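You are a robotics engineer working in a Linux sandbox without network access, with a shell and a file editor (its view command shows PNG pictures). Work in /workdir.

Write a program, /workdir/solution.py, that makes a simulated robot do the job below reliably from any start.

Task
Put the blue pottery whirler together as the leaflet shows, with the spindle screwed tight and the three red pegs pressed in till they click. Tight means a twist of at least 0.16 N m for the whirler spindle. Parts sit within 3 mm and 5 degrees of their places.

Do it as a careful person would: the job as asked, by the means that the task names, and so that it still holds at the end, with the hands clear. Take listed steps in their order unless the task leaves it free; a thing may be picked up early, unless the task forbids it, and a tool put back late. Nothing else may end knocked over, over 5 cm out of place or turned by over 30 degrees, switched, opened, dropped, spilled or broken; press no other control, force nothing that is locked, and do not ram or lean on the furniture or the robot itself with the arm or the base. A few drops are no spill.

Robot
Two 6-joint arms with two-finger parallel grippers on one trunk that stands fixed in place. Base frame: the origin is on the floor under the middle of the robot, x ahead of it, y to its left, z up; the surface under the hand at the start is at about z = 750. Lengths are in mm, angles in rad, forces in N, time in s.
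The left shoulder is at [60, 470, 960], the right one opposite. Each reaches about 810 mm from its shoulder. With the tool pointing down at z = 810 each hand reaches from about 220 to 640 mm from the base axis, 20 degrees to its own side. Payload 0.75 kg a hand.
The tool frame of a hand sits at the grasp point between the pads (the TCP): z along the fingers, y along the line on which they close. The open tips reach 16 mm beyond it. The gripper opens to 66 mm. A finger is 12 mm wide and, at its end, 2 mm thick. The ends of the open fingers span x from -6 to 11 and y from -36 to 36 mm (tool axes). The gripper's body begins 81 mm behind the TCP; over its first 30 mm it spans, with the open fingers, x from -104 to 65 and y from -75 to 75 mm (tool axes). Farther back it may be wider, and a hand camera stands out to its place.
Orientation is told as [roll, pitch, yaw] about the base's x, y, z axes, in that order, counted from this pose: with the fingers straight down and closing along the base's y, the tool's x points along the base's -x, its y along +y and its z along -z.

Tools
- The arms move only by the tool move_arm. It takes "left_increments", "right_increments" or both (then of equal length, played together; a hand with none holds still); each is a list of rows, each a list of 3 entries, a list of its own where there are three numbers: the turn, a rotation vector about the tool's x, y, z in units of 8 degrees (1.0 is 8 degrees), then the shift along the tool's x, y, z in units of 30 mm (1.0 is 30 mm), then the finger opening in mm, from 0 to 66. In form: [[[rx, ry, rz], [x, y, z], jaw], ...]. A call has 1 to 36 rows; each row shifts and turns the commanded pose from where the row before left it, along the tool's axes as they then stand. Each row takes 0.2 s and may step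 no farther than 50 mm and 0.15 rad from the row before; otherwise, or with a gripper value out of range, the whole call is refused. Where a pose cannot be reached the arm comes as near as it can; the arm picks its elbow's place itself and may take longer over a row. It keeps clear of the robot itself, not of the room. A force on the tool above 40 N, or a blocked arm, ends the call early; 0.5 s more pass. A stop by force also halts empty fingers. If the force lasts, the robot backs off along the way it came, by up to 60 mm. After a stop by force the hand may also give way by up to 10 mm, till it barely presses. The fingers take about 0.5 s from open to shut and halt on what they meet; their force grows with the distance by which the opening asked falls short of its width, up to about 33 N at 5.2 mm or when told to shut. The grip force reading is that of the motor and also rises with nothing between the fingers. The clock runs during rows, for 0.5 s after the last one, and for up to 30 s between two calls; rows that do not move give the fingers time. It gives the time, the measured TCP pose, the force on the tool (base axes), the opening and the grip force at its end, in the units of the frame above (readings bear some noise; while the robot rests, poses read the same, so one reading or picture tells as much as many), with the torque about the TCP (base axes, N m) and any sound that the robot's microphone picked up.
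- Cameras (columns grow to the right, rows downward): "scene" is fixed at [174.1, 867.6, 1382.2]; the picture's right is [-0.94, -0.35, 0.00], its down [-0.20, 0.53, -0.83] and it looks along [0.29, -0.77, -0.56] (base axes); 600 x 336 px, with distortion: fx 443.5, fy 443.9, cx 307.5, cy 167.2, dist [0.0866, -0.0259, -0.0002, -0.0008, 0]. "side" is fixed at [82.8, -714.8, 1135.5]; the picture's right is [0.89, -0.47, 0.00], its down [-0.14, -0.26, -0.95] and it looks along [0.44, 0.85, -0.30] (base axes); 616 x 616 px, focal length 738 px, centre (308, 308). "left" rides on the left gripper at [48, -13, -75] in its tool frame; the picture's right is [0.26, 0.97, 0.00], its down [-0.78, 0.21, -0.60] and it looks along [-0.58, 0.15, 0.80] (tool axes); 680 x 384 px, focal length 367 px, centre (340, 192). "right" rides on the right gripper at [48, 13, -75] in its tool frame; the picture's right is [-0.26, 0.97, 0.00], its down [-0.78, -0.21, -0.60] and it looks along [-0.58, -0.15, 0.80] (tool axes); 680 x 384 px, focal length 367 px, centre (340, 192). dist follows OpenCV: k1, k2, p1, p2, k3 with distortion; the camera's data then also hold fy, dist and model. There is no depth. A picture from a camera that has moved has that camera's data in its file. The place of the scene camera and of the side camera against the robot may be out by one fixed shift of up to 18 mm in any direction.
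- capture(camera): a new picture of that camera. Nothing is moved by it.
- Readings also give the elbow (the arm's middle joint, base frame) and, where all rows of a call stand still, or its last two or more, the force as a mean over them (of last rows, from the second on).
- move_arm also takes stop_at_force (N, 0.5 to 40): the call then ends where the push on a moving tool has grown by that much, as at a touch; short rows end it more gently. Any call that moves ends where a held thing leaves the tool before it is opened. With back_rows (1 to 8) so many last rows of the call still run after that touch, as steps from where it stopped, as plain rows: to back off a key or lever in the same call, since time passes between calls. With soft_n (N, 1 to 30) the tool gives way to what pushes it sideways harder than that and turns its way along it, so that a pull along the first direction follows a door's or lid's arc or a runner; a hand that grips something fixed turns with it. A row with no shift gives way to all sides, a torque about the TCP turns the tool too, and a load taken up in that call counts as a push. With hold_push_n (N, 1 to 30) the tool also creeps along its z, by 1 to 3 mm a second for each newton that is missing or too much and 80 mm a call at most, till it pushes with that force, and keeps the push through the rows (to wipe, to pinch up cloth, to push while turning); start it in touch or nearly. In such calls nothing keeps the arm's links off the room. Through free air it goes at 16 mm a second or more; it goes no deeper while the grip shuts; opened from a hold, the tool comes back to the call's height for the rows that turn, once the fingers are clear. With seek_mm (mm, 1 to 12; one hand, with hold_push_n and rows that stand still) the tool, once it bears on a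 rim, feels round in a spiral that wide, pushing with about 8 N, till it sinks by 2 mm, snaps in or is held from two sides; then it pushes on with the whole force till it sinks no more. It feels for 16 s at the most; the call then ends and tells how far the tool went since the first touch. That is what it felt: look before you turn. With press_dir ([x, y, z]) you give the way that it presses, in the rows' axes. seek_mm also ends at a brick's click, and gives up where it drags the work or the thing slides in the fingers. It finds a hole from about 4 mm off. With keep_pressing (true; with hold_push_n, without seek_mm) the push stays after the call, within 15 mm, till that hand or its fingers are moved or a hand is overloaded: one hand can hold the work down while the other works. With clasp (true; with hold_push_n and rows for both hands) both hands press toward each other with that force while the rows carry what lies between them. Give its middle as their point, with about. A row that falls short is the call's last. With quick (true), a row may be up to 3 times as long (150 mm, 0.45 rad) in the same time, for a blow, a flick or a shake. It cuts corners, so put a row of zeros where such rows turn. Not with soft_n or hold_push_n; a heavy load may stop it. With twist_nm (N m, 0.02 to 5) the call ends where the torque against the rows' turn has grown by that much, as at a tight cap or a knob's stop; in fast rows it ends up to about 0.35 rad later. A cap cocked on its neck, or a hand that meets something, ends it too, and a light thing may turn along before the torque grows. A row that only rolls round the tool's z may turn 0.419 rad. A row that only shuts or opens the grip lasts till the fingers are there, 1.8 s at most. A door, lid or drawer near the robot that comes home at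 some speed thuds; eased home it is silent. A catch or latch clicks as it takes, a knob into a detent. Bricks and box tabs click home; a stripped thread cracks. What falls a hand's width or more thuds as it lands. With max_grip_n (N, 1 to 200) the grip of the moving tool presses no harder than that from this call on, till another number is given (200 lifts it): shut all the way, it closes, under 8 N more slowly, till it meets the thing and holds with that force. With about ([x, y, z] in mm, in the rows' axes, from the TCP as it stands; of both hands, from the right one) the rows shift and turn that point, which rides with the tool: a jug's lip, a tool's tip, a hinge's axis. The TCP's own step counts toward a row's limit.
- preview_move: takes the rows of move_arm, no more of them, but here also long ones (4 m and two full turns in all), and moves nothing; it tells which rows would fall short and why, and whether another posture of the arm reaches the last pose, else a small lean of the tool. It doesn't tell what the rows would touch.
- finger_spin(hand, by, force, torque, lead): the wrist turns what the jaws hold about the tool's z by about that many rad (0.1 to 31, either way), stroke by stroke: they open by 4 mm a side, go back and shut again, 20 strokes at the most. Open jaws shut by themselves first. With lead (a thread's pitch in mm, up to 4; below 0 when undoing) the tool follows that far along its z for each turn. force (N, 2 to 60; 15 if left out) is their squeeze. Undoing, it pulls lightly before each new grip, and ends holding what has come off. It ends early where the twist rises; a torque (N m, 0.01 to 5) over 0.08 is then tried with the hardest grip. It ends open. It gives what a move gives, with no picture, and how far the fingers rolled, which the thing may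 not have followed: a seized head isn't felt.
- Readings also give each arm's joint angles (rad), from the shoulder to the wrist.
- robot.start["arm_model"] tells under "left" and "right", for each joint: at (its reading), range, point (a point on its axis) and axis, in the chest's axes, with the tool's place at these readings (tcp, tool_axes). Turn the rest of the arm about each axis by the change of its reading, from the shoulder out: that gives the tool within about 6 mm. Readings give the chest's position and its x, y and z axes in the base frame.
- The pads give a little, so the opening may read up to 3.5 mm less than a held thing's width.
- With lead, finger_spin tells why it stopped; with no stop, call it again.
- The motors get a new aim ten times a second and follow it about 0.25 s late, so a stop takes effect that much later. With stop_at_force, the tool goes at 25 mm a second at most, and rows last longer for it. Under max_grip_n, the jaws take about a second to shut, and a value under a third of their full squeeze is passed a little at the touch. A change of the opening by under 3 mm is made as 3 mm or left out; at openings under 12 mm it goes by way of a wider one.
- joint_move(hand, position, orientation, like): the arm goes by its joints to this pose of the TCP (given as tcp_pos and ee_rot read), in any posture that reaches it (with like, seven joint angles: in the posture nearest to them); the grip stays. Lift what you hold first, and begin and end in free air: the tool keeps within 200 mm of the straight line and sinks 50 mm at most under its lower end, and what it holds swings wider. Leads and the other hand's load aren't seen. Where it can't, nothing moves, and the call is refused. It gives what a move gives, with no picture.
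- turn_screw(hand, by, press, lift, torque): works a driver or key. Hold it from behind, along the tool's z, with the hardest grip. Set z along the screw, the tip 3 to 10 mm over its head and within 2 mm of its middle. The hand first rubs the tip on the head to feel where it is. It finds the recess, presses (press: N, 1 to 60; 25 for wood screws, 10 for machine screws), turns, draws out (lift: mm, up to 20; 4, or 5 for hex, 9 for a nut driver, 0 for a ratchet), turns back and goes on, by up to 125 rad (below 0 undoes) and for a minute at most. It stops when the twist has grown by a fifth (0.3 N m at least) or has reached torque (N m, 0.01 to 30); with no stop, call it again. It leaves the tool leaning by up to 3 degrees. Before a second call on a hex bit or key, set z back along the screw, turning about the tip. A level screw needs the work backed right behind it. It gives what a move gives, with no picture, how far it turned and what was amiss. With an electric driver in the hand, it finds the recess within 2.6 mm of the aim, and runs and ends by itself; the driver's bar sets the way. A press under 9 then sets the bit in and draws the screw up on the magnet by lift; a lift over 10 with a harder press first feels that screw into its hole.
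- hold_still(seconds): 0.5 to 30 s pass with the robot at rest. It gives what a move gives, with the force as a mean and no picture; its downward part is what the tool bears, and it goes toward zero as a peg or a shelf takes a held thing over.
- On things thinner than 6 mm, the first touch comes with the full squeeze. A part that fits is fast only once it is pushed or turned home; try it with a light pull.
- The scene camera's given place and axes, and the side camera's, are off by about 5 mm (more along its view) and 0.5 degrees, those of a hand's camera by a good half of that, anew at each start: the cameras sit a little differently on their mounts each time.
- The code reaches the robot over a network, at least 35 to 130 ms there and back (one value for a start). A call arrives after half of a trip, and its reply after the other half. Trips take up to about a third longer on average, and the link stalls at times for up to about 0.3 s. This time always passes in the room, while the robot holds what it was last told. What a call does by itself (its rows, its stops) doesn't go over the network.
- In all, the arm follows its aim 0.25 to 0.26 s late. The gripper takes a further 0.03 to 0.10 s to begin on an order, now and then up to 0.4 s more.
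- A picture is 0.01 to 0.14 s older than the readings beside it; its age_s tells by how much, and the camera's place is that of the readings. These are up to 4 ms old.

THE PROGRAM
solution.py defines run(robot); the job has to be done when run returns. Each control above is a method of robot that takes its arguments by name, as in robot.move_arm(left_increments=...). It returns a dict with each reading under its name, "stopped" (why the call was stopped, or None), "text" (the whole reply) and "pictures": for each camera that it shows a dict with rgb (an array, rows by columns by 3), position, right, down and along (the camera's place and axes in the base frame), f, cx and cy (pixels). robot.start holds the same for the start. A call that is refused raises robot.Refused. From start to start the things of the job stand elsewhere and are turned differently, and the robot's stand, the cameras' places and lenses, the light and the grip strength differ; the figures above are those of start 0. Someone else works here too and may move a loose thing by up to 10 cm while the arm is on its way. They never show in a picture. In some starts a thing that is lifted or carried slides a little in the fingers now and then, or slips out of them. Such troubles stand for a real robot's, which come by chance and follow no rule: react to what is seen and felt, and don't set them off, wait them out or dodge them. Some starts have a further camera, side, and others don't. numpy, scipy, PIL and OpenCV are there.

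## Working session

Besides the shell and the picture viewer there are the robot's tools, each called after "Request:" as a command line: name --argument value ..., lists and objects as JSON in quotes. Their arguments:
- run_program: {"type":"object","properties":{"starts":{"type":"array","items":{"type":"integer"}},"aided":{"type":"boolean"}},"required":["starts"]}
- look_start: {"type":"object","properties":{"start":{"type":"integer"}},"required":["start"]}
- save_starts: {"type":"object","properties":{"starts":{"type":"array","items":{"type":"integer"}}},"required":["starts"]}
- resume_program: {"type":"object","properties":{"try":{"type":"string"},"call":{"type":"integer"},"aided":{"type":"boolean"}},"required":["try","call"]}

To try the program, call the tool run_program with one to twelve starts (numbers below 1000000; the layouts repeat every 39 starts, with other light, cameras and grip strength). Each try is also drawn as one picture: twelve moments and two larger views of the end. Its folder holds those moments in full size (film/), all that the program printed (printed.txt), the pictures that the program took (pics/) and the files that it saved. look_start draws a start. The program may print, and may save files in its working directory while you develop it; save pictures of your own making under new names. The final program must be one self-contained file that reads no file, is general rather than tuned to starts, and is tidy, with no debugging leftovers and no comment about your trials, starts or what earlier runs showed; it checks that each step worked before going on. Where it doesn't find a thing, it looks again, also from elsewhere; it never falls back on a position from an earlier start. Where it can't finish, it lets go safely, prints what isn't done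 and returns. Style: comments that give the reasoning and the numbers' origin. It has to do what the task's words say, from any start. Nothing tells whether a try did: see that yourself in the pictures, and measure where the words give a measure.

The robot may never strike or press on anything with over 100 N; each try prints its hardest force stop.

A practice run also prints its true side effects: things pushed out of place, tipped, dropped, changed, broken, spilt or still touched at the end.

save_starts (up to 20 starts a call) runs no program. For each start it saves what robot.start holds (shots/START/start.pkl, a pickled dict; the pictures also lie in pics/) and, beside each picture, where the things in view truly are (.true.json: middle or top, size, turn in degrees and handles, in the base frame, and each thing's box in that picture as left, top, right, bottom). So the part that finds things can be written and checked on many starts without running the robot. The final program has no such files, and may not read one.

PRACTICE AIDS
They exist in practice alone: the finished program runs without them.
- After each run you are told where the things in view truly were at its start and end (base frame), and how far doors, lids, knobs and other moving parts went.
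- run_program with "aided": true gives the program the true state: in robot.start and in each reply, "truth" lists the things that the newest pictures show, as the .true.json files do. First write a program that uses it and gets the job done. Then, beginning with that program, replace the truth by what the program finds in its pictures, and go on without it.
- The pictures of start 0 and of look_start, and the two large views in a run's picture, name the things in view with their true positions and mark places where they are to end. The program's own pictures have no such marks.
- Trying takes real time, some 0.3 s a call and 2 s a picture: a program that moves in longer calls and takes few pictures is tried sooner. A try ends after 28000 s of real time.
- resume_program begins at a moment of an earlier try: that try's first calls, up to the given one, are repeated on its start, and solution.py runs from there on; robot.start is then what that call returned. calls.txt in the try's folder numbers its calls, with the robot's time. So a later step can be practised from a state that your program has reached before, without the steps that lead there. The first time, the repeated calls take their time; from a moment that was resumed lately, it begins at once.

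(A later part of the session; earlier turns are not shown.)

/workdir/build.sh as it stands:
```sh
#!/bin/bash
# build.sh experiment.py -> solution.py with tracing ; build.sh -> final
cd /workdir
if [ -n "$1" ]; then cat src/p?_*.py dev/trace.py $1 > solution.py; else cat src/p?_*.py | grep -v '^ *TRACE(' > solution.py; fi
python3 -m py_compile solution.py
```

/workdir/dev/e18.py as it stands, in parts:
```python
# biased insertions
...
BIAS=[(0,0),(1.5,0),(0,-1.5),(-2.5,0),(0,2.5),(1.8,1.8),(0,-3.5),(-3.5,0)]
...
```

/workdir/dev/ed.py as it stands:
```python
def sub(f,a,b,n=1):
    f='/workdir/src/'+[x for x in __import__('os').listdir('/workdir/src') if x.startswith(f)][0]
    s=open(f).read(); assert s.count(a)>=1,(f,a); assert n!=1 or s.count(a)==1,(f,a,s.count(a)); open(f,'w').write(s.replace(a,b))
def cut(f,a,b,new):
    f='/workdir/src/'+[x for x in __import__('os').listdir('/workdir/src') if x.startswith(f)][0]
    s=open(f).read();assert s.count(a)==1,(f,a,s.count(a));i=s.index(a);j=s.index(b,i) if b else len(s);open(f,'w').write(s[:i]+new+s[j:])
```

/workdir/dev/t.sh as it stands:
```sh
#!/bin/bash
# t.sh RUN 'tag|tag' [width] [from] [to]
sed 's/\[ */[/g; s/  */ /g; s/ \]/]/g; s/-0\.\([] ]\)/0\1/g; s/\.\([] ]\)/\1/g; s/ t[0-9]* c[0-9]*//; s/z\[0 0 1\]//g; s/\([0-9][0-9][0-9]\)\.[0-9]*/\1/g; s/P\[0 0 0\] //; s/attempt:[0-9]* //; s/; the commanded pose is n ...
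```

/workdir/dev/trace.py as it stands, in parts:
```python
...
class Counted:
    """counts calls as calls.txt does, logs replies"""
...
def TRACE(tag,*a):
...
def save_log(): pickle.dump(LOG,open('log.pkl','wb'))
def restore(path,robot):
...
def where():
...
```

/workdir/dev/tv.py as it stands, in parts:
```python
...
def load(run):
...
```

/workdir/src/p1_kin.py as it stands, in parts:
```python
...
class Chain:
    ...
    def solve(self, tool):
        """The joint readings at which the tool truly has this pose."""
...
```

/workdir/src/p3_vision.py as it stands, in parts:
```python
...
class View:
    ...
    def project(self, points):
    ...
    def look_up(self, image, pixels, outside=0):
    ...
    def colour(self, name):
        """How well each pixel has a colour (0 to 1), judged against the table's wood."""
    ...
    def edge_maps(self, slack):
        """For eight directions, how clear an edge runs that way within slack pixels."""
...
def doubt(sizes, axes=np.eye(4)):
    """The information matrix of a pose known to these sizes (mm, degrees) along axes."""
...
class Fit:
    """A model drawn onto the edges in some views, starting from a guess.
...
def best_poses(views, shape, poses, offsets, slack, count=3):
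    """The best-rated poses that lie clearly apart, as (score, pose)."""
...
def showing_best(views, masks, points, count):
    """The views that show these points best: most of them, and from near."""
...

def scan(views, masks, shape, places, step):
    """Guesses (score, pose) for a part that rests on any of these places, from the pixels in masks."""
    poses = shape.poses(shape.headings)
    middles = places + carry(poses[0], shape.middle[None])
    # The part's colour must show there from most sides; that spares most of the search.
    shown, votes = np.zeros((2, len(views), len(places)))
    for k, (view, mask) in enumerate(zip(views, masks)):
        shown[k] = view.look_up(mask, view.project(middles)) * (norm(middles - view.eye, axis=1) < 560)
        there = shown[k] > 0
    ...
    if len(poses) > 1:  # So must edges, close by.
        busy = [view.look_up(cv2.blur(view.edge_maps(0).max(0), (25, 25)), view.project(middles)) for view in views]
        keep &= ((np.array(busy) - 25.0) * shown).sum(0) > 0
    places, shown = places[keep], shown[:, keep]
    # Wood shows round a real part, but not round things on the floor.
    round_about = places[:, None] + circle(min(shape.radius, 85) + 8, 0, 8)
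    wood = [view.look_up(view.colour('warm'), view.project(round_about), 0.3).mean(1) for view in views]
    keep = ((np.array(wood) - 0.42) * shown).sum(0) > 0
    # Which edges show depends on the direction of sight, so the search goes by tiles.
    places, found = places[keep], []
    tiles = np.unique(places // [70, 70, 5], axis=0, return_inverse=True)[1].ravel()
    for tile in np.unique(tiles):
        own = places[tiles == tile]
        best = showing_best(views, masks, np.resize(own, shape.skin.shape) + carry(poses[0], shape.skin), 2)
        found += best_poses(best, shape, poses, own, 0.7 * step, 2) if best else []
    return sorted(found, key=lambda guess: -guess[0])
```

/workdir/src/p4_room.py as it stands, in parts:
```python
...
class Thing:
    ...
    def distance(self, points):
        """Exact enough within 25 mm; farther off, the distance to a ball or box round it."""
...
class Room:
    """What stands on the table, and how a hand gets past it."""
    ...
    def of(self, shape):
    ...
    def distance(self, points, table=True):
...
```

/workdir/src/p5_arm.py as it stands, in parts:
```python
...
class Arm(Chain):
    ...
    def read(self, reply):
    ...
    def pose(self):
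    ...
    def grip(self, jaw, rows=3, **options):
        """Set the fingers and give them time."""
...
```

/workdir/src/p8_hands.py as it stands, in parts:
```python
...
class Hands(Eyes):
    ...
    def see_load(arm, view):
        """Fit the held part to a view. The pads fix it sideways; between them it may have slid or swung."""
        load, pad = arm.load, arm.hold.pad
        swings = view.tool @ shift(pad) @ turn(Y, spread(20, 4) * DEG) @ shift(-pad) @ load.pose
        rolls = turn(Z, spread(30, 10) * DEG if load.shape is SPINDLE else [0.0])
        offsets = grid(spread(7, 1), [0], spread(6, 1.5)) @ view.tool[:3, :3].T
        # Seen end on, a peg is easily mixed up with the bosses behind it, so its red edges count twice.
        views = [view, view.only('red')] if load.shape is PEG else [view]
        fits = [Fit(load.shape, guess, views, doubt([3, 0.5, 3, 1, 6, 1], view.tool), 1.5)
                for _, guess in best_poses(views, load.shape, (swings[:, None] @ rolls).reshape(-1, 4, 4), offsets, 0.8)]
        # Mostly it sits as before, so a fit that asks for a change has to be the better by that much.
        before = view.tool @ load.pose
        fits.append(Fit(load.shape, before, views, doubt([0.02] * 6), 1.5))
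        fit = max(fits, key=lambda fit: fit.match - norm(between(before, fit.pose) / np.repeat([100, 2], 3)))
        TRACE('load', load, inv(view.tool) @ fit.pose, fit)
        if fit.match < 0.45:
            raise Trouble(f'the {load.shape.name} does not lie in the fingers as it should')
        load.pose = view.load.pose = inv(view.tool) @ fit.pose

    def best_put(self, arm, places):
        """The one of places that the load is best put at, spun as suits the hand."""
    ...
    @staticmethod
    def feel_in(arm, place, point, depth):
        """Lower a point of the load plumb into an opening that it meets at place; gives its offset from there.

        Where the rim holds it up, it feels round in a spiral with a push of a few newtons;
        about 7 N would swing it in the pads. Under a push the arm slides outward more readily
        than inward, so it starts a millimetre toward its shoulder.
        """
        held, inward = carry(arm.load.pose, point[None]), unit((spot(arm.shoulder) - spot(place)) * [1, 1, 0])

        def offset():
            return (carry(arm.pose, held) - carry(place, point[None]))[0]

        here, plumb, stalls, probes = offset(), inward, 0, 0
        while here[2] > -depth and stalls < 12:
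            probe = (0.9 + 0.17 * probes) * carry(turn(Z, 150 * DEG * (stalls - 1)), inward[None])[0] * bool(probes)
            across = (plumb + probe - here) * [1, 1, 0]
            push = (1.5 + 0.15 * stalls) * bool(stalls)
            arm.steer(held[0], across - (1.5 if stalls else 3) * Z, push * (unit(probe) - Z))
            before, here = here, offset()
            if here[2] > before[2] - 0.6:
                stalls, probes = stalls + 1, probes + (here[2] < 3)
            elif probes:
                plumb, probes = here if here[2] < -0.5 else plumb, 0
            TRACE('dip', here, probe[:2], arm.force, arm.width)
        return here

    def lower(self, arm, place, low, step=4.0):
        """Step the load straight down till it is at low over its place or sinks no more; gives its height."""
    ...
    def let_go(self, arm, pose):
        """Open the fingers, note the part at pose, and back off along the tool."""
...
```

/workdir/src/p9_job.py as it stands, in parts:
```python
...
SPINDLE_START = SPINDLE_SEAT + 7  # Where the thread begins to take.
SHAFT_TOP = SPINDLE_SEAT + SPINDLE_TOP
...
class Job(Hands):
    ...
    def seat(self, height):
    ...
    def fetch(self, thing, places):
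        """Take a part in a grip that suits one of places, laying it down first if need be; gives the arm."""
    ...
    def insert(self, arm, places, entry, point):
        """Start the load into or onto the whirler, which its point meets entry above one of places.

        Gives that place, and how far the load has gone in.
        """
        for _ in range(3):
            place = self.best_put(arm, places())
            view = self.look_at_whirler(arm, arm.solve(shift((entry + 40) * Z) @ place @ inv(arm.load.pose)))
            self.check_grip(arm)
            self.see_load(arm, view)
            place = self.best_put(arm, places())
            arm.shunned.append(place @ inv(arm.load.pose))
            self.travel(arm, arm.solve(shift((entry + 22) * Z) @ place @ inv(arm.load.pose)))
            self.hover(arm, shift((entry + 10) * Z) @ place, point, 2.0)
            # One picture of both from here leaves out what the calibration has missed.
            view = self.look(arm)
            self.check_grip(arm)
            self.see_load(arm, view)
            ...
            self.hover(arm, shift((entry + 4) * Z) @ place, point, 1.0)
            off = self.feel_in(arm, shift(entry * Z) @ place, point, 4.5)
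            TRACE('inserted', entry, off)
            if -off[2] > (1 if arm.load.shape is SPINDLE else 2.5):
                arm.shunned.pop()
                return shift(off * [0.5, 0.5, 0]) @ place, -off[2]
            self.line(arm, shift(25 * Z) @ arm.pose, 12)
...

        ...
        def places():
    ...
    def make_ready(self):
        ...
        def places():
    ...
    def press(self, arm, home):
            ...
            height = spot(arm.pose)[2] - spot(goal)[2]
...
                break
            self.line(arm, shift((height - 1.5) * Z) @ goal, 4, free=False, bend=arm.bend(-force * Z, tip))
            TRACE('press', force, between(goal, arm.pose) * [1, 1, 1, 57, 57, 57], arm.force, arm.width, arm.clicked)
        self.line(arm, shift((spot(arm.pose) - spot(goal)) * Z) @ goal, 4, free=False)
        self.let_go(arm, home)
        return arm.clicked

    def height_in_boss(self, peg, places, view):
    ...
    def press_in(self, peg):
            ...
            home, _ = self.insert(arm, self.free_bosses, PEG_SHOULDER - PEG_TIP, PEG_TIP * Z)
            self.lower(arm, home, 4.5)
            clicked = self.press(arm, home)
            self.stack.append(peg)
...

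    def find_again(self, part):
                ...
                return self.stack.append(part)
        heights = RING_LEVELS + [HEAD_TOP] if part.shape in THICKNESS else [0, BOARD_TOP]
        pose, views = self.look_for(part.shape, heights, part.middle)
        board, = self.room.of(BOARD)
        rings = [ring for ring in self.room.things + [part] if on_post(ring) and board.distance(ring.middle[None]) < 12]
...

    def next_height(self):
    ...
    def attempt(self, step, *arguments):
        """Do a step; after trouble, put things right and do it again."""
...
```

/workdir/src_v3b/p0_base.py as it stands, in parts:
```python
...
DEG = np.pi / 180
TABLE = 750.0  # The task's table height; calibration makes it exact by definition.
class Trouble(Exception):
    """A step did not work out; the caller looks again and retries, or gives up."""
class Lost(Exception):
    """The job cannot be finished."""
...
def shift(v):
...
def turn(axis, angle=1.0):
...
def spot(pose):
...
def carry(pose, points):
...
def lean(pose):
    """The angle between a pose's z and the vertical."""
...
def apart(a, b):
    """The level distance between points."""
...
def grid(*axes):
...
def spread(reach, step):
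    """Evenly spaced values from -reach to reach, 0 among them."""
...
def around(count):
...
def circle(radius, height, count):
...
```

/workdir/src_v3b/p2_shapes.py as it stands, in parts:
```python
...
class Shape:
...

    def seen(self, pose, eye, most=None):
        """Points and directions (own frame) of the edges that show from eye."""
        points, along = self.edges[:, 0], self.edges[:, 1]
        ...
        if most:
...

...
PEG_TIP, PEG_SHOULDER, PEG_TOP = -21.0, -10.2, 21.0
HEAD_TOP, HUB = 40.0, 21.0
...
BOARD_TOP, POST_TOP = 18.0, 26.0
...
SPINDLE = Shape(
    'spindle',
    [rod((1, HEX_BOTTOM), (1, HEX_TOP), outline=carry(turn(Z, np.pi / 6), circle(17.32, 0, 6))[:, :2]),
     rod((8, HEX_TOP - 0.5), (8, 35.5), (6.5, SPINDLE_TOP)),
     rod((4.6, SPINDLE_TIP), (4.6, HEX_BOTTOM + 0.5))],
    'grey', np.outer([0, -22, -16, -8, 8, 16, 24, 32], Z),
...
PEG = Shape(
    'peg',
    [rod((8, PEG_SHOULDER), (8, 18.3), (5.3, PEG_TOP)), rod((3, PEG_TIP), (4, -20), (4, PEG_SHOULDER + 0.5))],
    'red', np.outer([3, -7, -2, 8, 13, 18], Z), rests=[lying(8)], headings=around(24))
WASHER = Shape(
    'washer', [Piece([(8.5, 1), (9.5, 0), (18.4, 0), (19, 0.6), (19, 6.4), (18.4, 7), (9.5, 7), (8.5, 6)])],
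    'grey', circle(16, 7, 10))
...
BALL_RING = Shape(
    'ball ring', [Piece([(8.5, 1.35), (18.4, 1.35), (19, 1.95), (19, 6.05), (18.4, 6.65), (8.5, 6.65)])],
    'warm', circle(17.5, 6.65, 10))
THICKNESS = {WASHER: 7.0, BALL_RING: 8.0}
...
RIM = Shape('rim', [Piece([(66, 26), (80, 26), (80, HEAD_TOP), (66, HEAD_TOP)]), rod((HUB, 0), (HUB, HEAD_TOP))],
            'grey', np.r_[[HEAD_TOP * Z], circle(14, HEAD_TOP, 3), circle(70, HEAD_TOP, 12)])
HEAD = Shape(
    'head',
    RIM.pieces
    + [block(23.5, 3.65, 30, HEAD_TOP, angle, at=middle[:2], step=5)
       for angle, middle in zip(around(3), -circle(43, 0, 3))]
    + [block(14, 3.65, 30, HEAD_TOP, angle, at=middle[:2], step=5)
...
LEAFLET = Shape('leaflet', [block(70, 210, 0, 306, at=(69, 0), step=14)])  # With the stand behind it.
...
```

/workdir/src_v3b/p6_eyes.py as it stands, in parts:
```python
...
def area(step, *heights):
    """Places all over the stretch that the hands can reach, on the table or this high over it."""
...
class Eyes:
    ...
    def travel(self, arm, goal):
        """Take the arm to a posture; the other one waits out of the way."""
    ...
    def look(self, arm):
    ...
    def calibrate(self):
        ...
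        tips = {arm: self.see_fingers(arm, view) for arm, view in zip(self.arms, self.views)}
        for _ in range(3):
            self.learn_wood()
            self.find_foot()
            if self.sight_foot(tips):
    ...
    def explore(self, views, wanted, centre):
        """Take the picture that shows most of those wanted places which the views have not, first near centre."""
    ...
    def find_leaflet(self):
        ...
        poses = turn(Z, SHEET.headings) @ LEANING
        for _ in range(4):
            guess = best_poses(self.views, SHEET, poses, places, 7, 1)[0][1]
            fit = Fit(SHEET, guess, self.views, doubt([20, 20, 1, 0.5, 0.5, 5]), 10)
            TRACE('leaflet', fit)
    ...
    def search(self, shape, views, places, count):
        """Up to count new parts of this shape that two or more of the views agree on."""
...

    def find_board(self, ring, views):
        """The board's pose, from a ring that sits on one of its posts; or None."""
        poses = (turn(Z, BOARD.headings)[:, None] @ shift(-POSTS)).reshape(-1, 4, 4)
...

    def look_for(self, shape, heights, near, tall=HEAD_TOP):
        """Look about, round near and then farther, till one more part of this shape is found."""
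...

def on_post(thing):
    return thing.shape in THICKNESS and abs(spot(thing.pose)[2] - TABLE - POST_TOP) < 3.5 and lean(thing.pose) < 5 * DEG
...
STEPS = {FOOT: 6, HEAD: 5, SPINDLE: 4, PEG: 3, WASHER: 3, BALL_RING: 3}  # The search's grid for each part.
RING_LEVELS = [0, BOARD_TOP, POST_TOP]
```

View /tmp/a.png

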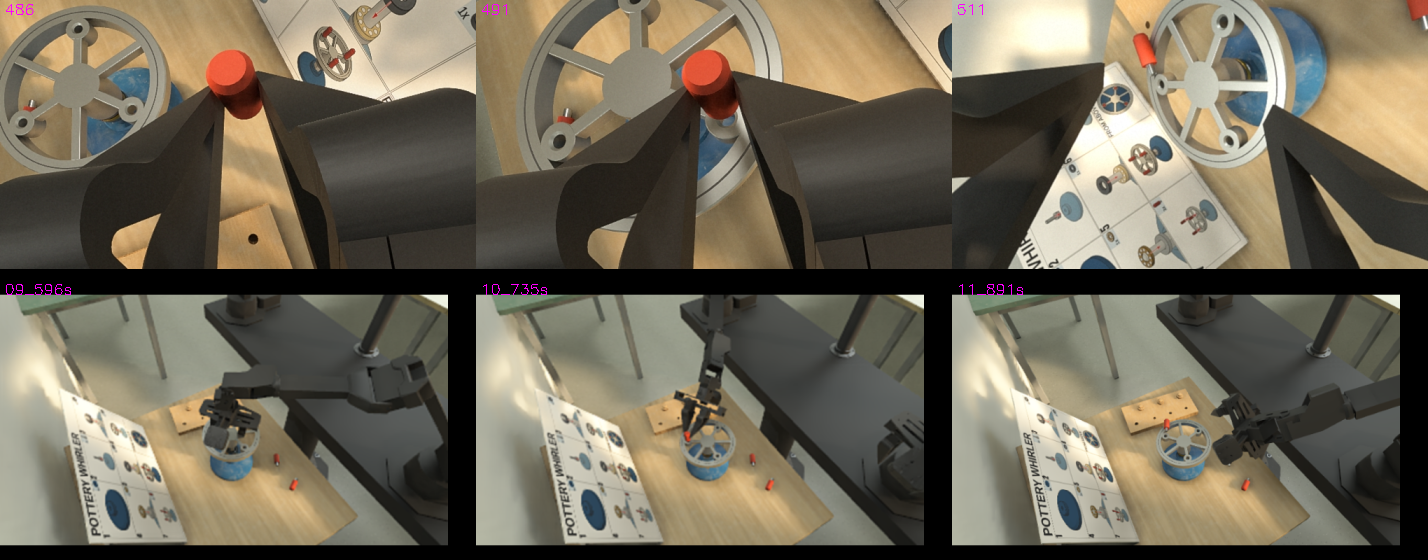

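```bash
cd /workdir && for r in 021_start7 021_start13 021_start24 022_start71 022_start48 022_start47; do n=$(dev/t.sh $r 'inserted' | grep ' 27.00' | tail -1 | cut -d' ' -f1 | tr -d '#'); dev/t.sh $r 'dip|lower|press|in boss|gripped' 150 $((n+8)) | awk '{gsub(/[][]/,""); if($2=="gripped"){printf "\n"} else if($2=="dip"||$2=="lower") printf "%s(%.1f %.1f|%.1f F%.0f) ",substr($2,1,1),$3,$4,$5,$8; else if($2=="press") printf "p(%.1f %.1f|%.1f F%.0f) ",$4,$5,$6,$12; else printf " rise %.1f",$6}'; done
```

```text
d(0.1 0.5|11.1 F3) d(0.4 0.3|10.2 F4) d(0.4 0.4|10.1 F4) d(0.0 0.2|8.6 F5) d(-0.1 -0.2|7.9 F4) d(0.0 -0.2|8.0 F4) d(-0.0 -0.2|7.9 F4) d(-0.6 -0.2|6.6 F6) d(-0.6 -0.2|6.5 F4) d(-0.7 -0.7|6.2 F4) l(0.5 0.2|6.8 F0) l(0.3 0.4|6.3 F6) l(-0.0 0.4|5.3 F7) l(0.1 0.4|5.1 F3) l(-0.0 0.3|5.1 F7) l(-0.0 0.3|5.0 F7) p(-1.1 -0.4|2.7 F6) p(-0.8 -0.8|1.4 F13) p(-0.8 -0.9|-1.9 F13)  rise 0.2
d(-0.5 -0.6|10.4 F2) d(-0.9 -0.1|9.4 F3) d(-0.5 -0.1|8.1 F3) d(-0.5 -0.1|7.6 F4) d(-0.6 -0.2|7.0 F6) d(-0.8 0.1|5.6 F5) l(-0.2 0.6|4.9 F3) l(0.3 0.8|3.5 F6) p(0.2 1.1|1.2 F8) p(0.4 1.1|-0.3 F11) p(0.4 0.7|-3.4 F16)  rise 0.4
d(-0.3 1.2|8.0 F1) d(-0.1 1.2|6.7 F4) d(-0.1 1.2|6.5 F3) d(-0.1 1.2|6.2 F4) l(0.7 0.4|4.7 F-1) l(0.9 0.2|4.1 F4) p(0.8 0.7|1.2 F6) p(1.0 0.7|-0.1 F10) p(1.3 0.6|-4.3 F15)  rise -0.2
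d(-0.4 -0.5|10.0 F2) d(-0.3 -0.5|8.7 F4) d(-0.8 -1.6|7.5 F5) d(-0.8 -1.8|7.1 F4) d(-1.5 -2.7|5.7 F6) l(-1.4 -1.7|3.5 F5) p(-1.8 -1.6|1.9 F10) p(-1.5 -1.8|1.1 F14) p(-1.8 -1.7|-2.1 F15)  rise -0.1
d(-1.0 1.0|8.3 F2) d(-0.8 1.6|6.5 F4) d(-1.2 2.4|5.5 F3) l(-0.7 1.7|4.1 F1) p(-1.1 2.6|-0.2 F10) p(-0.5 1.9|-4.5 F10)  rise 0.1
d(1.1 0.2|10.0 F1) d(1.2 0.3|9.2 F4) d(1.3 0.2|8.7 F4) d(1.6 -0.1|8.3 F4) d(1.7 -0.2|7.8 F5) l(1.6 0.0|7.6 F-1) l(1.9 -0.0|6.3 F5) l(2.4 0.1|6.0 F4) l(2.6 0.1|5.2 F5) l(2.8 0.0|4.8 F4) l(2.5 -0.1|4.5 F6) p(1.3 -0.6|2.7 F4) p(2.0 -0.3|1.6 F12) p(1.6 -0.4|-2.0 F13)  rise 0.4
d(1.1 0.4|11.5 F3) d(0.8 0.4|9.1 F1) d(0.9 0.6|8.7 F2) d(0.8 0.8|8.1 F2) d(0.8 0.8|7.8 F3) l(1.2 1.1|7.8 F3) l(1.2 1.2|7.7 F6) l(1.2 1.2|7.7 F7) p(0.1 -0.8|4.0 F1) p(-0.1 -0.3|1.7 F8) p(0.0 -0.3|-2.4 F12)  rise -1.3
l(-0.6 0.1|5.1 F2) l(-0.5 0.2|-2.6 F2) 
d(0.6 -0.1|10.3 F2) d(0.6 0.1|10.2 F5) d(0.1 0.3|7.7 F5) d(0.1 0.2|7.6 F5) d(-0.2 0.4|6.8 F6) d(-0.3 0.4|6.9 F5) d(-0.3 0.4|6.8 F4) d(-0.7 0.7|4.8 F5) l(0.7 0.3|5.6 F-0) l(0.7 0.4|5.6 F7) l(0.5 0.4|5.3 F6) p(0.4 1.4|3.6 F8) p(-0.2 1.2|1.8 F12) p(-0.4 1.3|-1.6 F15)  rise -0.1
d(0.3 1.9|10.0 F1) d(-0.4 2.3|7.1 F2) d(-0.4 2.2|6.9 F4) d(-0.6 2.1|6.5 F3) d(-0.4 2.5|4.4 F4) p(-0.5 3.2|0.2 F4) p(-0.1 2.0|-1.0 F10) p(0.0 1.6|-5.0 F13)  rise 0.3
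d(1.0 0.4|10.0 F2) d(1.6 0.6|9.9 F4) d(1.7 0.7|8.8 F3) d(1.9 0.8|8.4 F4) d(2.5 0.5|7.8 F4) d(4.5 0.3|6.6 F5) d(6.2 1.0|7.4 F3) d(7.3 1.3|6.9 F3) d(9.0 2.0|7.0 F5) l(4.0 -0.3|3.3 F-1) p(1.0 -1.4|1.4 F6) p(0.8 -1.5|-0.7 F12) p(1.5 -0.9|-3.8 F11)  rise 0.6
d(-0.6 -1.1|8.6 F1) d(-0.2 -0.9|7.9 F3) d(-0.1 -1.0|6.6 F4) d(-0.1 -1.0|6.5 F4) d(-0.1 -1.0|6.5 F4) d(-0.1 -0.9|6.5 F5) l(0.8 -0.1|4.2 F5) p(0.6 -0.4|1.2 F8) p(0.6 -0.2|0.9 F10) p(0.7 -0.2|-0.2 F12) p(0.6 0.1|-3.4 F17)  rise 0.2
d(0.1 -0.1|10.6 F3) d(0.5 -0.2|10.2 F4) d(0.4 0.2|8.4 F5) d(0.4 0.0|8.3 F6) d(0.3 0.1|7.6 F5) d(0.3 0.1|7.6 F5) d(0.3 0.1|7.5 F5) d(0.3 0.0|6.7 F7) d(0.2 0.3|6.6 F3) d(0.3 0.1|6.7 F6) d(0.3 0.2|6.5 F6) l(-0.3 0.0|4.8 F2) l(-0.3 0.6|3.9 F4) p(-0.3 0.0|3.1 F8) p(-0.3 0.8|-1.4 F11)  rise 0.1
 rise 6.7
d(-0.9 0.0|5.3 F4) l(0.0 1.0|4.3 F4) p(-1.1 0.1|3.7 F6) p(-1.1 -2.0|-5.2 F8) p(0.2 -1.4|-5.5 F17) p(0.8 -1.4|-5.8 F20) p(0.8 -1.4|-5.8 F22) p(0.8 -1.2|-5.9 F25) p(0.7 -1.1|-6.0 F27) p(0.1 -1.3|-6.7 F27) p(-5.6 -3.9|-24.7 F25)  rise 9.4 rise 8.2






d(0.9 -0.1|10.9 F2) d(0.7 -0.5|9.2 F3) d(0.9 -0.3|8.2 F4) d(0.9 -0.3|7.9 F5) d(1.1 -1.0|6.6 F6) d(1.1 -1.0|6.5 F4) d(1.2 -1.0|6.6 F5) d(1.6 -1.4|5.9 F4) l(1.6 -0.4|7.2 F4) l(1.8 -1.0|5.8 F5) l(2.3 -2.0|4.6 F1) l(2.5 -1.6|5.0 F5) l(2.2 -2.2|4.4 F6) p(1.6 -1.7|2.0 F4) p(2.2 -1.9|0.2 F11) p(1.8 -1.7|0.1 F8) p(1.9 -1.6|-3.2 F16)  rise 0.3
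d(-0.2 -1.2|7.7 F4) d(-1.4 -0.3|5.2 F3) l(-0.8 0.9|3.4 F6) p(-1.8 -0.3|-0.0 F9) p(-0.6 1.2|-0.8 F12) p(-1.5 -0.1|-0.8 F9) p(-1.3 0.4|-4.4 F17)  rise -0.0
d(0.0 -0.2|11.8 F2) d(0.3 -0.4|11.1 F2) d(0.2 -0.3|10.8 F2) d(0.2 -0.3|10.6 F2) d(0.2 -0.3|9.8 F2) d(0.2 -0.3|9.6 F1) d(0.2 -0.2|9.5 F3) d(-0.1 0.2|5.4 F2) l(-1.1 -2.5|3.3 F-1) p(-1.0 -1.8|1.3 F4) p(-0.7 -0.4|-1.6 F8) p(-0.6 -0.8|-2.5 F11) p(-0.8 -0.5|-2.4 F10) p(-0.2 -1.1|-3.0 F18) p(-0.0 -1.1|-3.5 F19) p(-0.2 -0.6|-3.8 F23) p(-0.2 -0.6|-4.2 F28) p(-0.2 -0.6|-4.4 F29)  rise 3.3p(-0.6 3.9|-6.9 F1) p(-2.6 4.0|-15.8 F2)  rise 8.3 rise 7.6
```

```bash
cd /workdir && cat > /tmp/ed5.py <<'EOF'
exec(open('/workdir/dev/ed.py').read())
sub('p8',"    def feel_in(arm, place, point, depth):","    def feel_in(arm, place, point):")
sub('p8',"        while here[2] > -depth and stalls < 12:","""        # The spindle comes to rest on its thread, only 2 deep.
        while here[2] > -4.5 and stalls < {SPINDLE: 3, PEG: 7}.get(arm.load.shape, 12):""")
sub('p8',"""it may have slid or swung.\"\"\"
""","""it may have slid or swung.

        Tells whether it has.
        \"\"\"
""")
sub('p8',"""\"\"\"Fit the held part to a view. The pads fix it sideways; between them it may have slid or swung.

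        Tells whether it has.
        \"\"\"
""","""\"\"\"Fit the held part to a view; tells whether it has moved. It can only slide or swing between the pads.\"\"\"
""")
sub('p8',"""        load.pose = view.load.pose = inv(view.tool) @ fit.pose
""","""        load.pose = view.load.pose = inv(view.tool) @ fit.pose
        return norm(spot(fit.pose) - spot(before)) > 2.5 or fit.pose[:3, 2] @ before[:3, 2] < np.cos(4 * DEG)
""")
sub('p9',"""        for _ in range(3):
            place = self.best_put(arm, places())
            view = self.look_at""","""        for _ in range(4):
            place = self.best_put(arm, places())
            view = self.look_at""")
sub('p9',"""            self.see_load(arm, view)
            mark = self.head or self.foot
""","""            if self.see_load(arm, view) and arm.load.shape is SPINDLE:
                continue  # It has slid, and against the foot its mirroring sides show too faintly to say how.
            mark = self.head or self.foot
""")
sub('p9',"shift(entry * Z) @ place, point, 4.5)","shift(entry * Z) @ place, point)")
sub('p9',"""            if -off[2] > (1 if arm.load.shape is SPINDLE else 2.5):
                arm.shunned.pop()
""","""            if -off[2] > {SPINDLE: 1, PEG: 1.5}.get(arm.load.shape, 2.5):
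                arm.shunned.pop()
                # Sight and touch are about equally good, so the place is taken half way between them.
""")
sub('p9',"            self.lower(arm, home, 4.5)\n","")
sub('p9',"""            if arm.clicked or height < -7:  # So deep, the fingers must be sliding.
                break
""","""            if arm.clicked or height < -6:  # So deep, the fingers must be sliding.
                break
            if force > 10 and height > 7:  # 9 N take a peg down to its catch.
                raise Trouble('the peg stands beside its hole')
""")
sub('p9',"""        self.let_go(arm, home)
        return arm.clicked
""","""        if not arm.clicked and self.see_load(arm, self.look(arm)) and lean(arm.pose @ arm.load.pose) > 10 * DEG:
            raise Trouble('the peg has swung out of its hole')
        self.let_go(arm, home)
        return arm.clicked
""")
EOF
python3 /tmp/ed5.py; grep -n "def search" -A 34 src/p6_eyes.py | head -5
```

```text
246:    def search(self, shape, views, places, count):
247-        """Up to count new parts of this shape that two or more of the views agree on."""
248-        known = [thing for thing in self.room.things if thing.shape is not BOARD]
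249-        flat = places[:, 2].max() == TABLE or shape is HEAD
250-        masks = [view.beside(known if flat else []) for view in views]
```

```bash
cd /workdir && cat > /tmp/ed6.py <<'EOF'
exec(open('/workdir/dev/ed.py').read())
sub('p2',"""    def seen(self, pose, eye, most=None):
        \"\"\"Points and directions (own frame)""","""    def slants(self):
        \"\"\"Poses about its middle in which it may lie when it has fallen on something.\"\"\"
        if len(self.headings) > 1:
            turns = (turn(Z, self.headings)[:, None] @ turn(Y, (90 + spread(45, 15)) * DEG)).reshape(-1, 4, 4)
        else:
            turns = turn(np.concatenate([circle(14 * k * DEG, 0, max(1, 5 * k)) for k in range(4)]))
        return turns @ shift(-self.middle)

    def seen(self, pose, eye, most=None):
        \"\"\"Points and directions (own frame)""")
cut('p3',"def scan(views, masks","    # Which edges show depends",'''def scan(views, masks, shape, places, step, fallen=False):
    """Guesses (score, pose) for a part from the pixels in masks.

    It rests on one of places, or if it has fallen, it lies aslant with its middle there.
    """
    poses = shape.slants() if fallen else shape.poses(shape.headings)
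    middles, pin = places + carry(poses[0], shape.middle[None]), len(shape.headings) > 1
    # The part's colour must show there from most sides; that spares most of the search.
    shown, votes = np.zeros((2, len(views), len(places)))
    for k, (view, mask) in enumerate(zip(views, masks)):
        shown[k] = view.look_up(mask, view.project(middles)) * (norm(middles - view.eye, axis=1) < 560)
        there = shown[k] > 0
        if pin:
            tint, marks = cv2.dilate(view.colour(shape.colour), np.ones((5, 5))), middles[there, None]
        else:
            tint, marks = view.colour(shape.colour), places[there, None] + carry(poses[0], shape.marks[::2])
        votes[k, there] = view.look_up(tint, view.project(marks), 0.4).mean(1)
    keep = votes.sum(0) > 0.57 * shown.sum(0) + 0.02
    if pin:  # So must edges, close by.
        busy = [view.look_up(cv2.blur(view.edge_maps(0).max(0), (25, 25)), view.project(middles)) for view in views]
        keep &= ((np.array(busy) - 25.0) * shown).sum(0) > 0
    places, shown = places[keep], shown[:, keep]
    # Wood shows round a part on the table, but not round things on the floor.
    round_about = places[:, None] + circle(min(shape.radius, 85) + 8, 0, 8)
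    wood = [view.look_up(view.colour('warm'), view.project(round_about), 0.3).mean(1) for view in views]
    keep = fallen | (((np.array(wood) - 0.42) * shown).sum(0) > 0)
''')
sub('p3',"places // [70, 70, 5], axis=0","places // [70, 70, 40 if fallen else 5], axis=0")
sub('p6',"""    def find_board(self, ring, views):
""",'''    def search_fallen(self, shape, views, places):
        """The best fit of a part that lies on a known thing or leans against it, its middle near places; or None."""
        known = Room([thing for thing in self.room.things if thing.shape is not LEAFLET])
        masks, step, fits = [view.free for view in views], STEPS[shape] + 1, []
        gaps = known.distance(places, table=False)
        places = places[(gaps > 0.35 * (shape.high - shape.low).min()) & (gaps < 0.8 * shape.radius)]
        for _, guess in scan(views, masks, RIM if shape is HEAD else shape, places, step, fallen=True)[:16]:
            best = showing_best(views, masks, carry(guess, shape.skin), 3)
            middle = carry(guess, shape.middle[None])[0]
            if len(best) < 2 or any(norm(thing.middle - middle) < 11 for thing in known.things):
                continue
            spins = turn(Z, {HEAD: HEAD.headings[::2], SPINDLE: around(24)[:4]}.get(shape, [0.0]))
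            tilts = turn(np.r_[[0 * Z], circle(7 * DEG, 0, 6)])
            poses = (guess @ shift(shape.middle) @ tilts[:, None] @ spins @ shift(-shape.middle)).reshape(-1, 4, 4)
            _, guess = best_poses(best, shape, poses, grid(*[spread(step, step / 2)] * 3), 1.5, 1)[0]
            fit = Fit(shape, guess, best, doubt([10, 10, 10, 15, 15, 15]))
            gap = known.distance(carry(fit.pose, shape.skin), table=False).min()
            TRACE('fallen', fit, gap)
            # It has to touch what bears it, and cannot be sunk in it.
            if -4 < gap < 5 and carry(fit.pose, shape.skin)[:, 2].min() > TABLE - 4 and fit.tint > 0.5:
                fits.append(fit)
        return max(fits, key=lambda fit: fit.match, default=None)

    def find_board(self, ring, views):
''')
cut('p6',"    def look_for(self, shape, heights","def on_post",'''    def look_for(self, shape, heights, near, tall=HEAD_TOP, fallen=False):
        """Look about, round near and then farther, for one more part of this shape; gives its pose and the views."""
        views, unknown = [], self.room.unknown
        self.room.unknown = tall + 10
        try:
            for turn_number, reach in enumerate((125, 125, 125, 220, 400, 900, 900)):
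                wanted, places = area(12), area(STEPS[shape], *heights)
                for _ in range(2 if reach < 300 else 4):
                    views.append(self.explore(views, wanted[apart(wanted, near) < reach], near))
                found = self.search(shape, views, places[apart(places, near) < reach], 1)
                if not found and fallen and turn_number:
                    places = area(STEPS[shape] + 1, *np.arange(4, 150, STEPS[shape] + 1))
                    fit = self.search_fallen(shape, views, places[apart(places, near) < min(reach, 260)])
                    found = [fit] if fit and fit.match > 0.62 - 0.03 * turn_number else []
                if found:
                    return found[0].pose, views
        finally:
            self.room.unknown = unknown
        raise Lost(f'the {shape.name} is nowhere to be seen')


''')
sub('p9',"""        heights = RING_LEVELS + [HEAD_TOP] if part.shape in THICKNESS else [0, BOARD_TOP]
        pose, views = self.look_for(part.shape, heights, part.middle)
""","""        pose, views = self.look_for(part.shape, [0, POST_TOP] if part.shape in THICKNESS else [0], part.middle, fallen=True)
""")
EOF
python3 /tmp/ed6.py; cat > dev/e19.py <<'EOF'
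# deliberate drops
STATE='/workdir/runs/021_start7/state_331.pkl';N=6;SEED=1;WHAT=None
def run(robot):
    robot=Counted(robot);e=restore(STATE,robot);e.astray=[];rng=np.random.default_rng(SEED);r=e.room
    for k in range(N):
      try:
        if e.head: part=[p for p in r.of(PEG) if p not in e.stack];part=part[k%len(part)];places=e.free_bosses;entry=PEG_SHOULDER-PEG_TIP
        elif not e.stack:
            e.make_ready();part=r.of(SPINDLE)[0];places=lambda:e.seat(SPINDLE_START)[None];entry=2
        else:
            part=[p for p in r.of(BALL_RING)+r.of(WASHER) if p not in e.stack] if WHAT is None else r.of(HEAD);part=part[k%len(part)];ht=e.next_height();places=lambda:e.seat(ht)[None];entry=SHAFT_TOP-ht
        def go():
            arm=e.fetch(part,places());place=e.best_put(arm,places())
            off=np.r_[rng.normal(size=2)*rng.choice([6,25,50]),entry+rng.uniform(15,60)]
            e.travel(arm,arm.solve(shift(off)@place@inv(arm.load.pose)));return arm
        arm=e.attempt(go);TRACE('DROP',arm.pose@arm.load.pose);arm.grip(arm.hold.jaw+6);arm.grip(0,5)
        e.attempt(e.recover)
        T=[t for t in robot.capture(camera='scene').get('truth',[]) if part.shape.name.split()[-1] in t['name']]
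        T=min(T,key=lambda t:norm(t['centre']-part.middle)) if T else {}
        TRACE('FOUND',part.middle,part.pose[:3,2],T.get('centre'),T.get('tilt'))
      except Lost as x:
        TRACE('FOUND LOST',x,[(t['centre'],t.get('tilt')) for t in robot.capture(camera='scene').get('truth',[]) if part.shape.name.split()[-1] in t['name']]);e.astray=[]
        if not [p for p in r.of(part.shape) if p not in e.stack]: break
      except Exception as x: print('CRASH',repr(x),where());break
    save_log()
EOF
./build.sh dev/e19.py
```

```text
(no output)
```

Request:
resume_program --try "021_start7" --call 331 --aided true

```text
start 7: the program ran to its end; ended at 1006 s after 172 calls; force stops 0; side effects: none; picture: runs/030_start7/film.png
truly, at the start (base frame, mm): bearing washer middle [337.0, -121.0, 779.0], turned 82.0 degrees; ball ring middle [411.0, -131.0, 780.0], turned 82.0 degrees; bearing washer middle [486.0, -141.0, 779.0], turned 82.0 degrees; spoked whirler head middle [460.0, 312.0, 770.0], turned -83.0 degrees; whirler spindle middle [369.0, 10.0, 763.0], turned -86.0 degrees; centring peg middle [333.0, 69.0, 758.0], turned 86.0 degrees; centring peg middle [574.0, 95.0, 758.0], turned 145.0 degrees; centring peg middle [560.0, 37.0, 758.0], turned -50.0 degrees; whirler parts board middle [430.0, -103.0, 765.0], turned -98.0 degrees; cast whirler foot middle [460.0, 115.0, 771.0], turned -90.0 degrees
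truly, at the end (base frame, mm): bearing washer middle [459.0, 115.0, 826.0], turned 103.0 degrees; ball ring middle [459.0, 115.0, 819.0], turned 18.0 degrees; bearing washer middle [460.0, 116.0, 811.0], turned 171.0 degrees; spoked whirler head middle [460.0, 115.0, 850.0], turned -111.0 degrees; whirler spindle middle [459.0, 115.0, 821.0], turned 76.0 degrees; centring peg middle [581.0, 56.0, 758.0], turned 108.0 degrees; centring peg middle [176.0, 94.0, 54.0], turned 82.0 degrees; centring peg middle [458.0, 172.0, 891.0], turned -61.0 degrees; cast whirler foot middle [459.0, 115.0, 771.0], turned -91.0 degrees; leaflet middle [763.0, 47.0, 883.0], turned -94.0 degrees; whirler parts board middle [429.0, -102.0, 765.0], turned -98.0 degrees
Trouble: no way to take the peg
Trouble: no way to take the peg
Trouble: no way to take the peg
Trouble: no way to take the peg
Trouble: no way to take the peg
Trouble: no way to take the peg
Trouble: no way to take the peg
Trouble: no way to take the peg
Trouble: no way to take the peg
Trouble: no way to take the peg
Trouble: no way to take the peg
Trouble: no way to take the peg
Trouble: no way to take the peg
Trouble: no way to take the peg
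Trouble: no way to take the peg
Trouble: no way to take the peg
Trouble: no way to take the peg
Trouble: no way to take the peg
```

```bash
cd /workdir && grep -E ' (DROP|FOUND|trouble|plan) ' runs/030_start7/trace.txt | sed 's/  */ /g; s/\[ /[/g' | cut -c1-170
```

```text
#331 t0 c6 plan <peg [339.59 69.81 758. ] z[-0.07 -1. 0. ]> 2.03 right H(w16 jaw30 h5 tilt-55 c0.0) P[0. 0. 0.]z[0. 0. 1.] None
#344 t644 c7 DROP P[516.24 107.48 948.58]z[0.01 -0.01 1. ]
#359 t669 c8 FOUND [588.41 57.39 758. ] [0.95 0.31 0. ] [581.0, 56.0, 758.0] 90
#359 t669 c13 plan <peg [343.67 185.04 758. ] z[-0.5 -0.87 0. ]> 2.13 left H(w16 jaw30 h5 tilt46 c0.0) P[0. 0. 0.]z[0. 0. 1.] None
#376 t703 c14 DROP P[462.38 174.88 943.02]z[-0.01 0.01 1. ]
#415 t792 c33 FOUND [588.25 51.42 777.56] [-0.74 -0.42 0.53] [581.0, 56.0, 758.0] 90
#415 t792 c37 plan <peg [588.25 51.42 777.56] z[-0.74 -0.42 0.53]> inf left H(w16 jaw30 h5 tilt66 c0.0) P[0. 0. 0.]z[0. 0. 1.] None
#415 t792 c37 trouble no way to take the peg attempt:2192 go:2313 fetch:1805 plan:1519
#417 t805 c42 plan <peg [588.25 51.42 777.56] z[-0.74 -0.42 0.53]> inf left H(w16 jaw30 h5 tilt66 c0.0) P[0. 0. 0.]z[0. 0. 1.] None
#417 t805 c42 trouble no way to take the peg attempt:2192 go:2313 fetch:1805 plan:1519
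#419 t812 c47 plan <peg [588.25 51.42 777.56] z[-0.74 -0.42 0.53]> inf left H(w16 jaw30 h5 tilt66 c0.0) P[0. 0. 0.]z[0. 0. 1.] None
#419 t812 c47 trouble no way to take the peg attempt:2192 go:2313 fetch:1805 plan:1519
#421 t818 c52 plan <peg [588.25 51.42 777.56] z[-0.74 -0.42 0.53]> inf left H(w16 jaw30 h5 tilt66 c0.0) P[0. 0. 0.]z[0. 0. 1.] None
#421 t818 c52 trouble no way to take the peg attempt:2192 go:2313 fetch:1805 plan:1519
#423 t825 c56 plan <peg [588.25 51.42 777.56] z[-0.74 -0.42 0.53]> inf left H(w16 jaw30 h5 tilt66 c0.0) P[0. 0. 0.]z[0. 0. 1.] None
#423 t825 c56 trouble no way to take the peg attempt:2192 go:2313 fetch:1805 plan:1519
#425 t832 c61 plan <peg [588.25 51.42 777.56] z[-0.74 -0.42 0.53]> inf left H(w16 jaw30 h5 tilt66 c0.0) P[0. 0. 0.]z[0. 0. 1.] None
#425 t832 c61 trouble no way to take the peg attempt:2192 go:2313 fetch:1805 plan:1519
#427 t838 c65 plan <peg [588.25 51.42 777.56] z[-0.74 -0.42 0.53]> inf left H(w16 jaw30 h5 tilt66 c0.0) P[0. 0. 0.]z[0. 0. 1.] None
#427 t838 c65 trouble no way to take the peg attempt:2192 go:2313 fetch:1805 plan:1519
#429 t845 c70 plan <peg [588.25 51.42 777.56] z[-0.74 -0.42 0.53]> inf left H(w16 jaw30 h5 tilt66 c0.0) P[0. 0. 0.]z[0. 0. 1.] None
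#429 t845 c70 trouble no way to take the peg attempt:2192 go:2313 fetch:1805 plan:1519
#431 t851 c75 plan <peg [588.25 51.42 777.56] z[-0.74 -0.42 0.53]> inf left H(w16 jaw30 h5 tilt66 c0.0) P[0. 0. 0.]z[0. 0. 1.] None
#431 t851 c75 trouble no way to take the peg attempt:2192 go:2313 fetch:1805 plan:1519
#432 t851 c75 FOUND LOST the trouble does not end [([581.0, 56.0, 758.0], 90), ([457.0, 172.0, 891.0], 0), ([339.0, 278.0, 758.0], 90)]
#432 t851 c79 plan <peg [341.86 280.6 758. ] z[0.87 0.5 0. ]> 1.77 left H(w16 jaw30 h5 tilt-46 c0.0) P[0. 0. 0.]z[0. 0. 1.] None
#443 t883 c79 DROP P[459.94 175.92 939.57]z[-0. -0.01 1. ]
#456 t898 c80 FOUND [506.84 255.5 757.19] [-0.59 0.8 0.11] [502.0, 251.0, 758.0] 90
#456 t898 c85 plan <peg [588.25 51.42 777.56] z[-0.74 -0.42 0.53]> inf left H(w16 jaw30 h5 tilt66 c0.0) P[0. 0. 0.]z[0. 0. 1.] None
#456 t898 c85 trouble no way to take the peg attempt:2192 go:2313 fetch:1805 plan:1519
#458 t906 c90 plan <peg [588.25 51.42 777.56] z[-0.74 -0.42 0.53]> inf left H(w16 jaw30 h5 tilt66 c0.0) P[0. 0. 0.]z[0. 0. 1.] None
#458 t906 c90 trouble no way to take the peg attempt:2192 go:2313 fetch:1805 plan:1519
#460 t912 c95 plan <peg [588.25 51.42 777.56] z[-0.74 -0.42 0.53]> inf left H(w16 jaw30 h5 tilt66 c0.0) P[0. 0. 0.]z[0. 0. 1.] None
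#460 t912 c95 trouble no way to take the peg attempt:2192 go:2313 fetch:1805 plan:1519
#462 t920 c100 plan <peg [588.25 51.42 777.56] z[-0.74 -0.42 0.53]> inf left H(w16 jaw30 h5 tilt66 c0.0) P[0. 0. 0.]z[0. 0. 1.] None
#462 t920 c100 trouble no way to take the peg attempt:2192 go:2313 fetch:1805 plan:1519
#464 t926 c105 plan <peg [588.25 51.42 777.56] z[-0.74 -0.42 0.53]> inf left H(w16 jaw30 h5 tilt66 c0.0) P[0. 0. 0.]z[0. 0. 1.] None
#464 t926 c105 trouble no way to take the peg attempt:2192 go:2313 fetch:1805 plan:1519
#466 t933 c110 plan <peg [588.25 51.42 777.56] z[-0.74 -0.42 0.53]> inf left H(w16 jaw30 h5 tilt66 c0.0) P[0. 0. 0.]z[0. 0. 1.] None
#466 t933 c110 trouble no way to take the peg attempt:2192 go:2313 fetch:1805 plan:1519
#468 t940 c114 plan <peg [588.25 51.42 777.56] z[-0.74 -0.42 0.53]> inf left H(w16 jaw30 h5 tilt66 c0.0) P[0. 0. 0.]z[0. 0. 1.] None
#468 t940 c114 trouble no way to take the peg attempt:2192 go:2313 fetch:1805 plan:1519
#470 t947 c119 plan <peg [588.25 51.42 777.56] z[-0.74 -0.42 0.53]> inf left H(w16 jaw30 h5 tilt66 c0.0) P[0. 0. 0.]z[0. 0. 1.] None
#470 t947 c119 trouble no way to take the peg attempt:2192 go:2313 fetch:1805 plan:1519
#472 t953 c124 plan <peg [588.25 51.42 777.56] z[-0.74 -0.42 0.53]> inf left H(w16 jaw30 h5 tilt66 c0.0) P[0. 0. 0.]z[0. 0. 1.] None
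#472 t953 c124 trouble no way to take the peg attempt:2192 go:2313 fetch:1805 plan:1519
#473 t953 c124 FOUND LOST the trouble does not end [([581.0, 56.0, 758.0], 90), ([176.0, 94.0, 54.0], 90), ([502.0, 251.0, 758.0], 90)]
#473 t953 c128 plan <peg [506.84 255.5 757.19] z[-0.59 0.8 0.11]> 2.00 left H(w16 jaw30 h5 tilt42 c0.0) P[0. 0. 0.]z[0. 0. 1.] None
#494 t995 c128 DROP P[463.72 173.02 938.61]z[-0.01 -0.02 1. ]
#503 t1005 c129 FOUND [456.65 172.6 885.84] [0. 0. 1.] [458.0, 172.0, 891.0] 0
```

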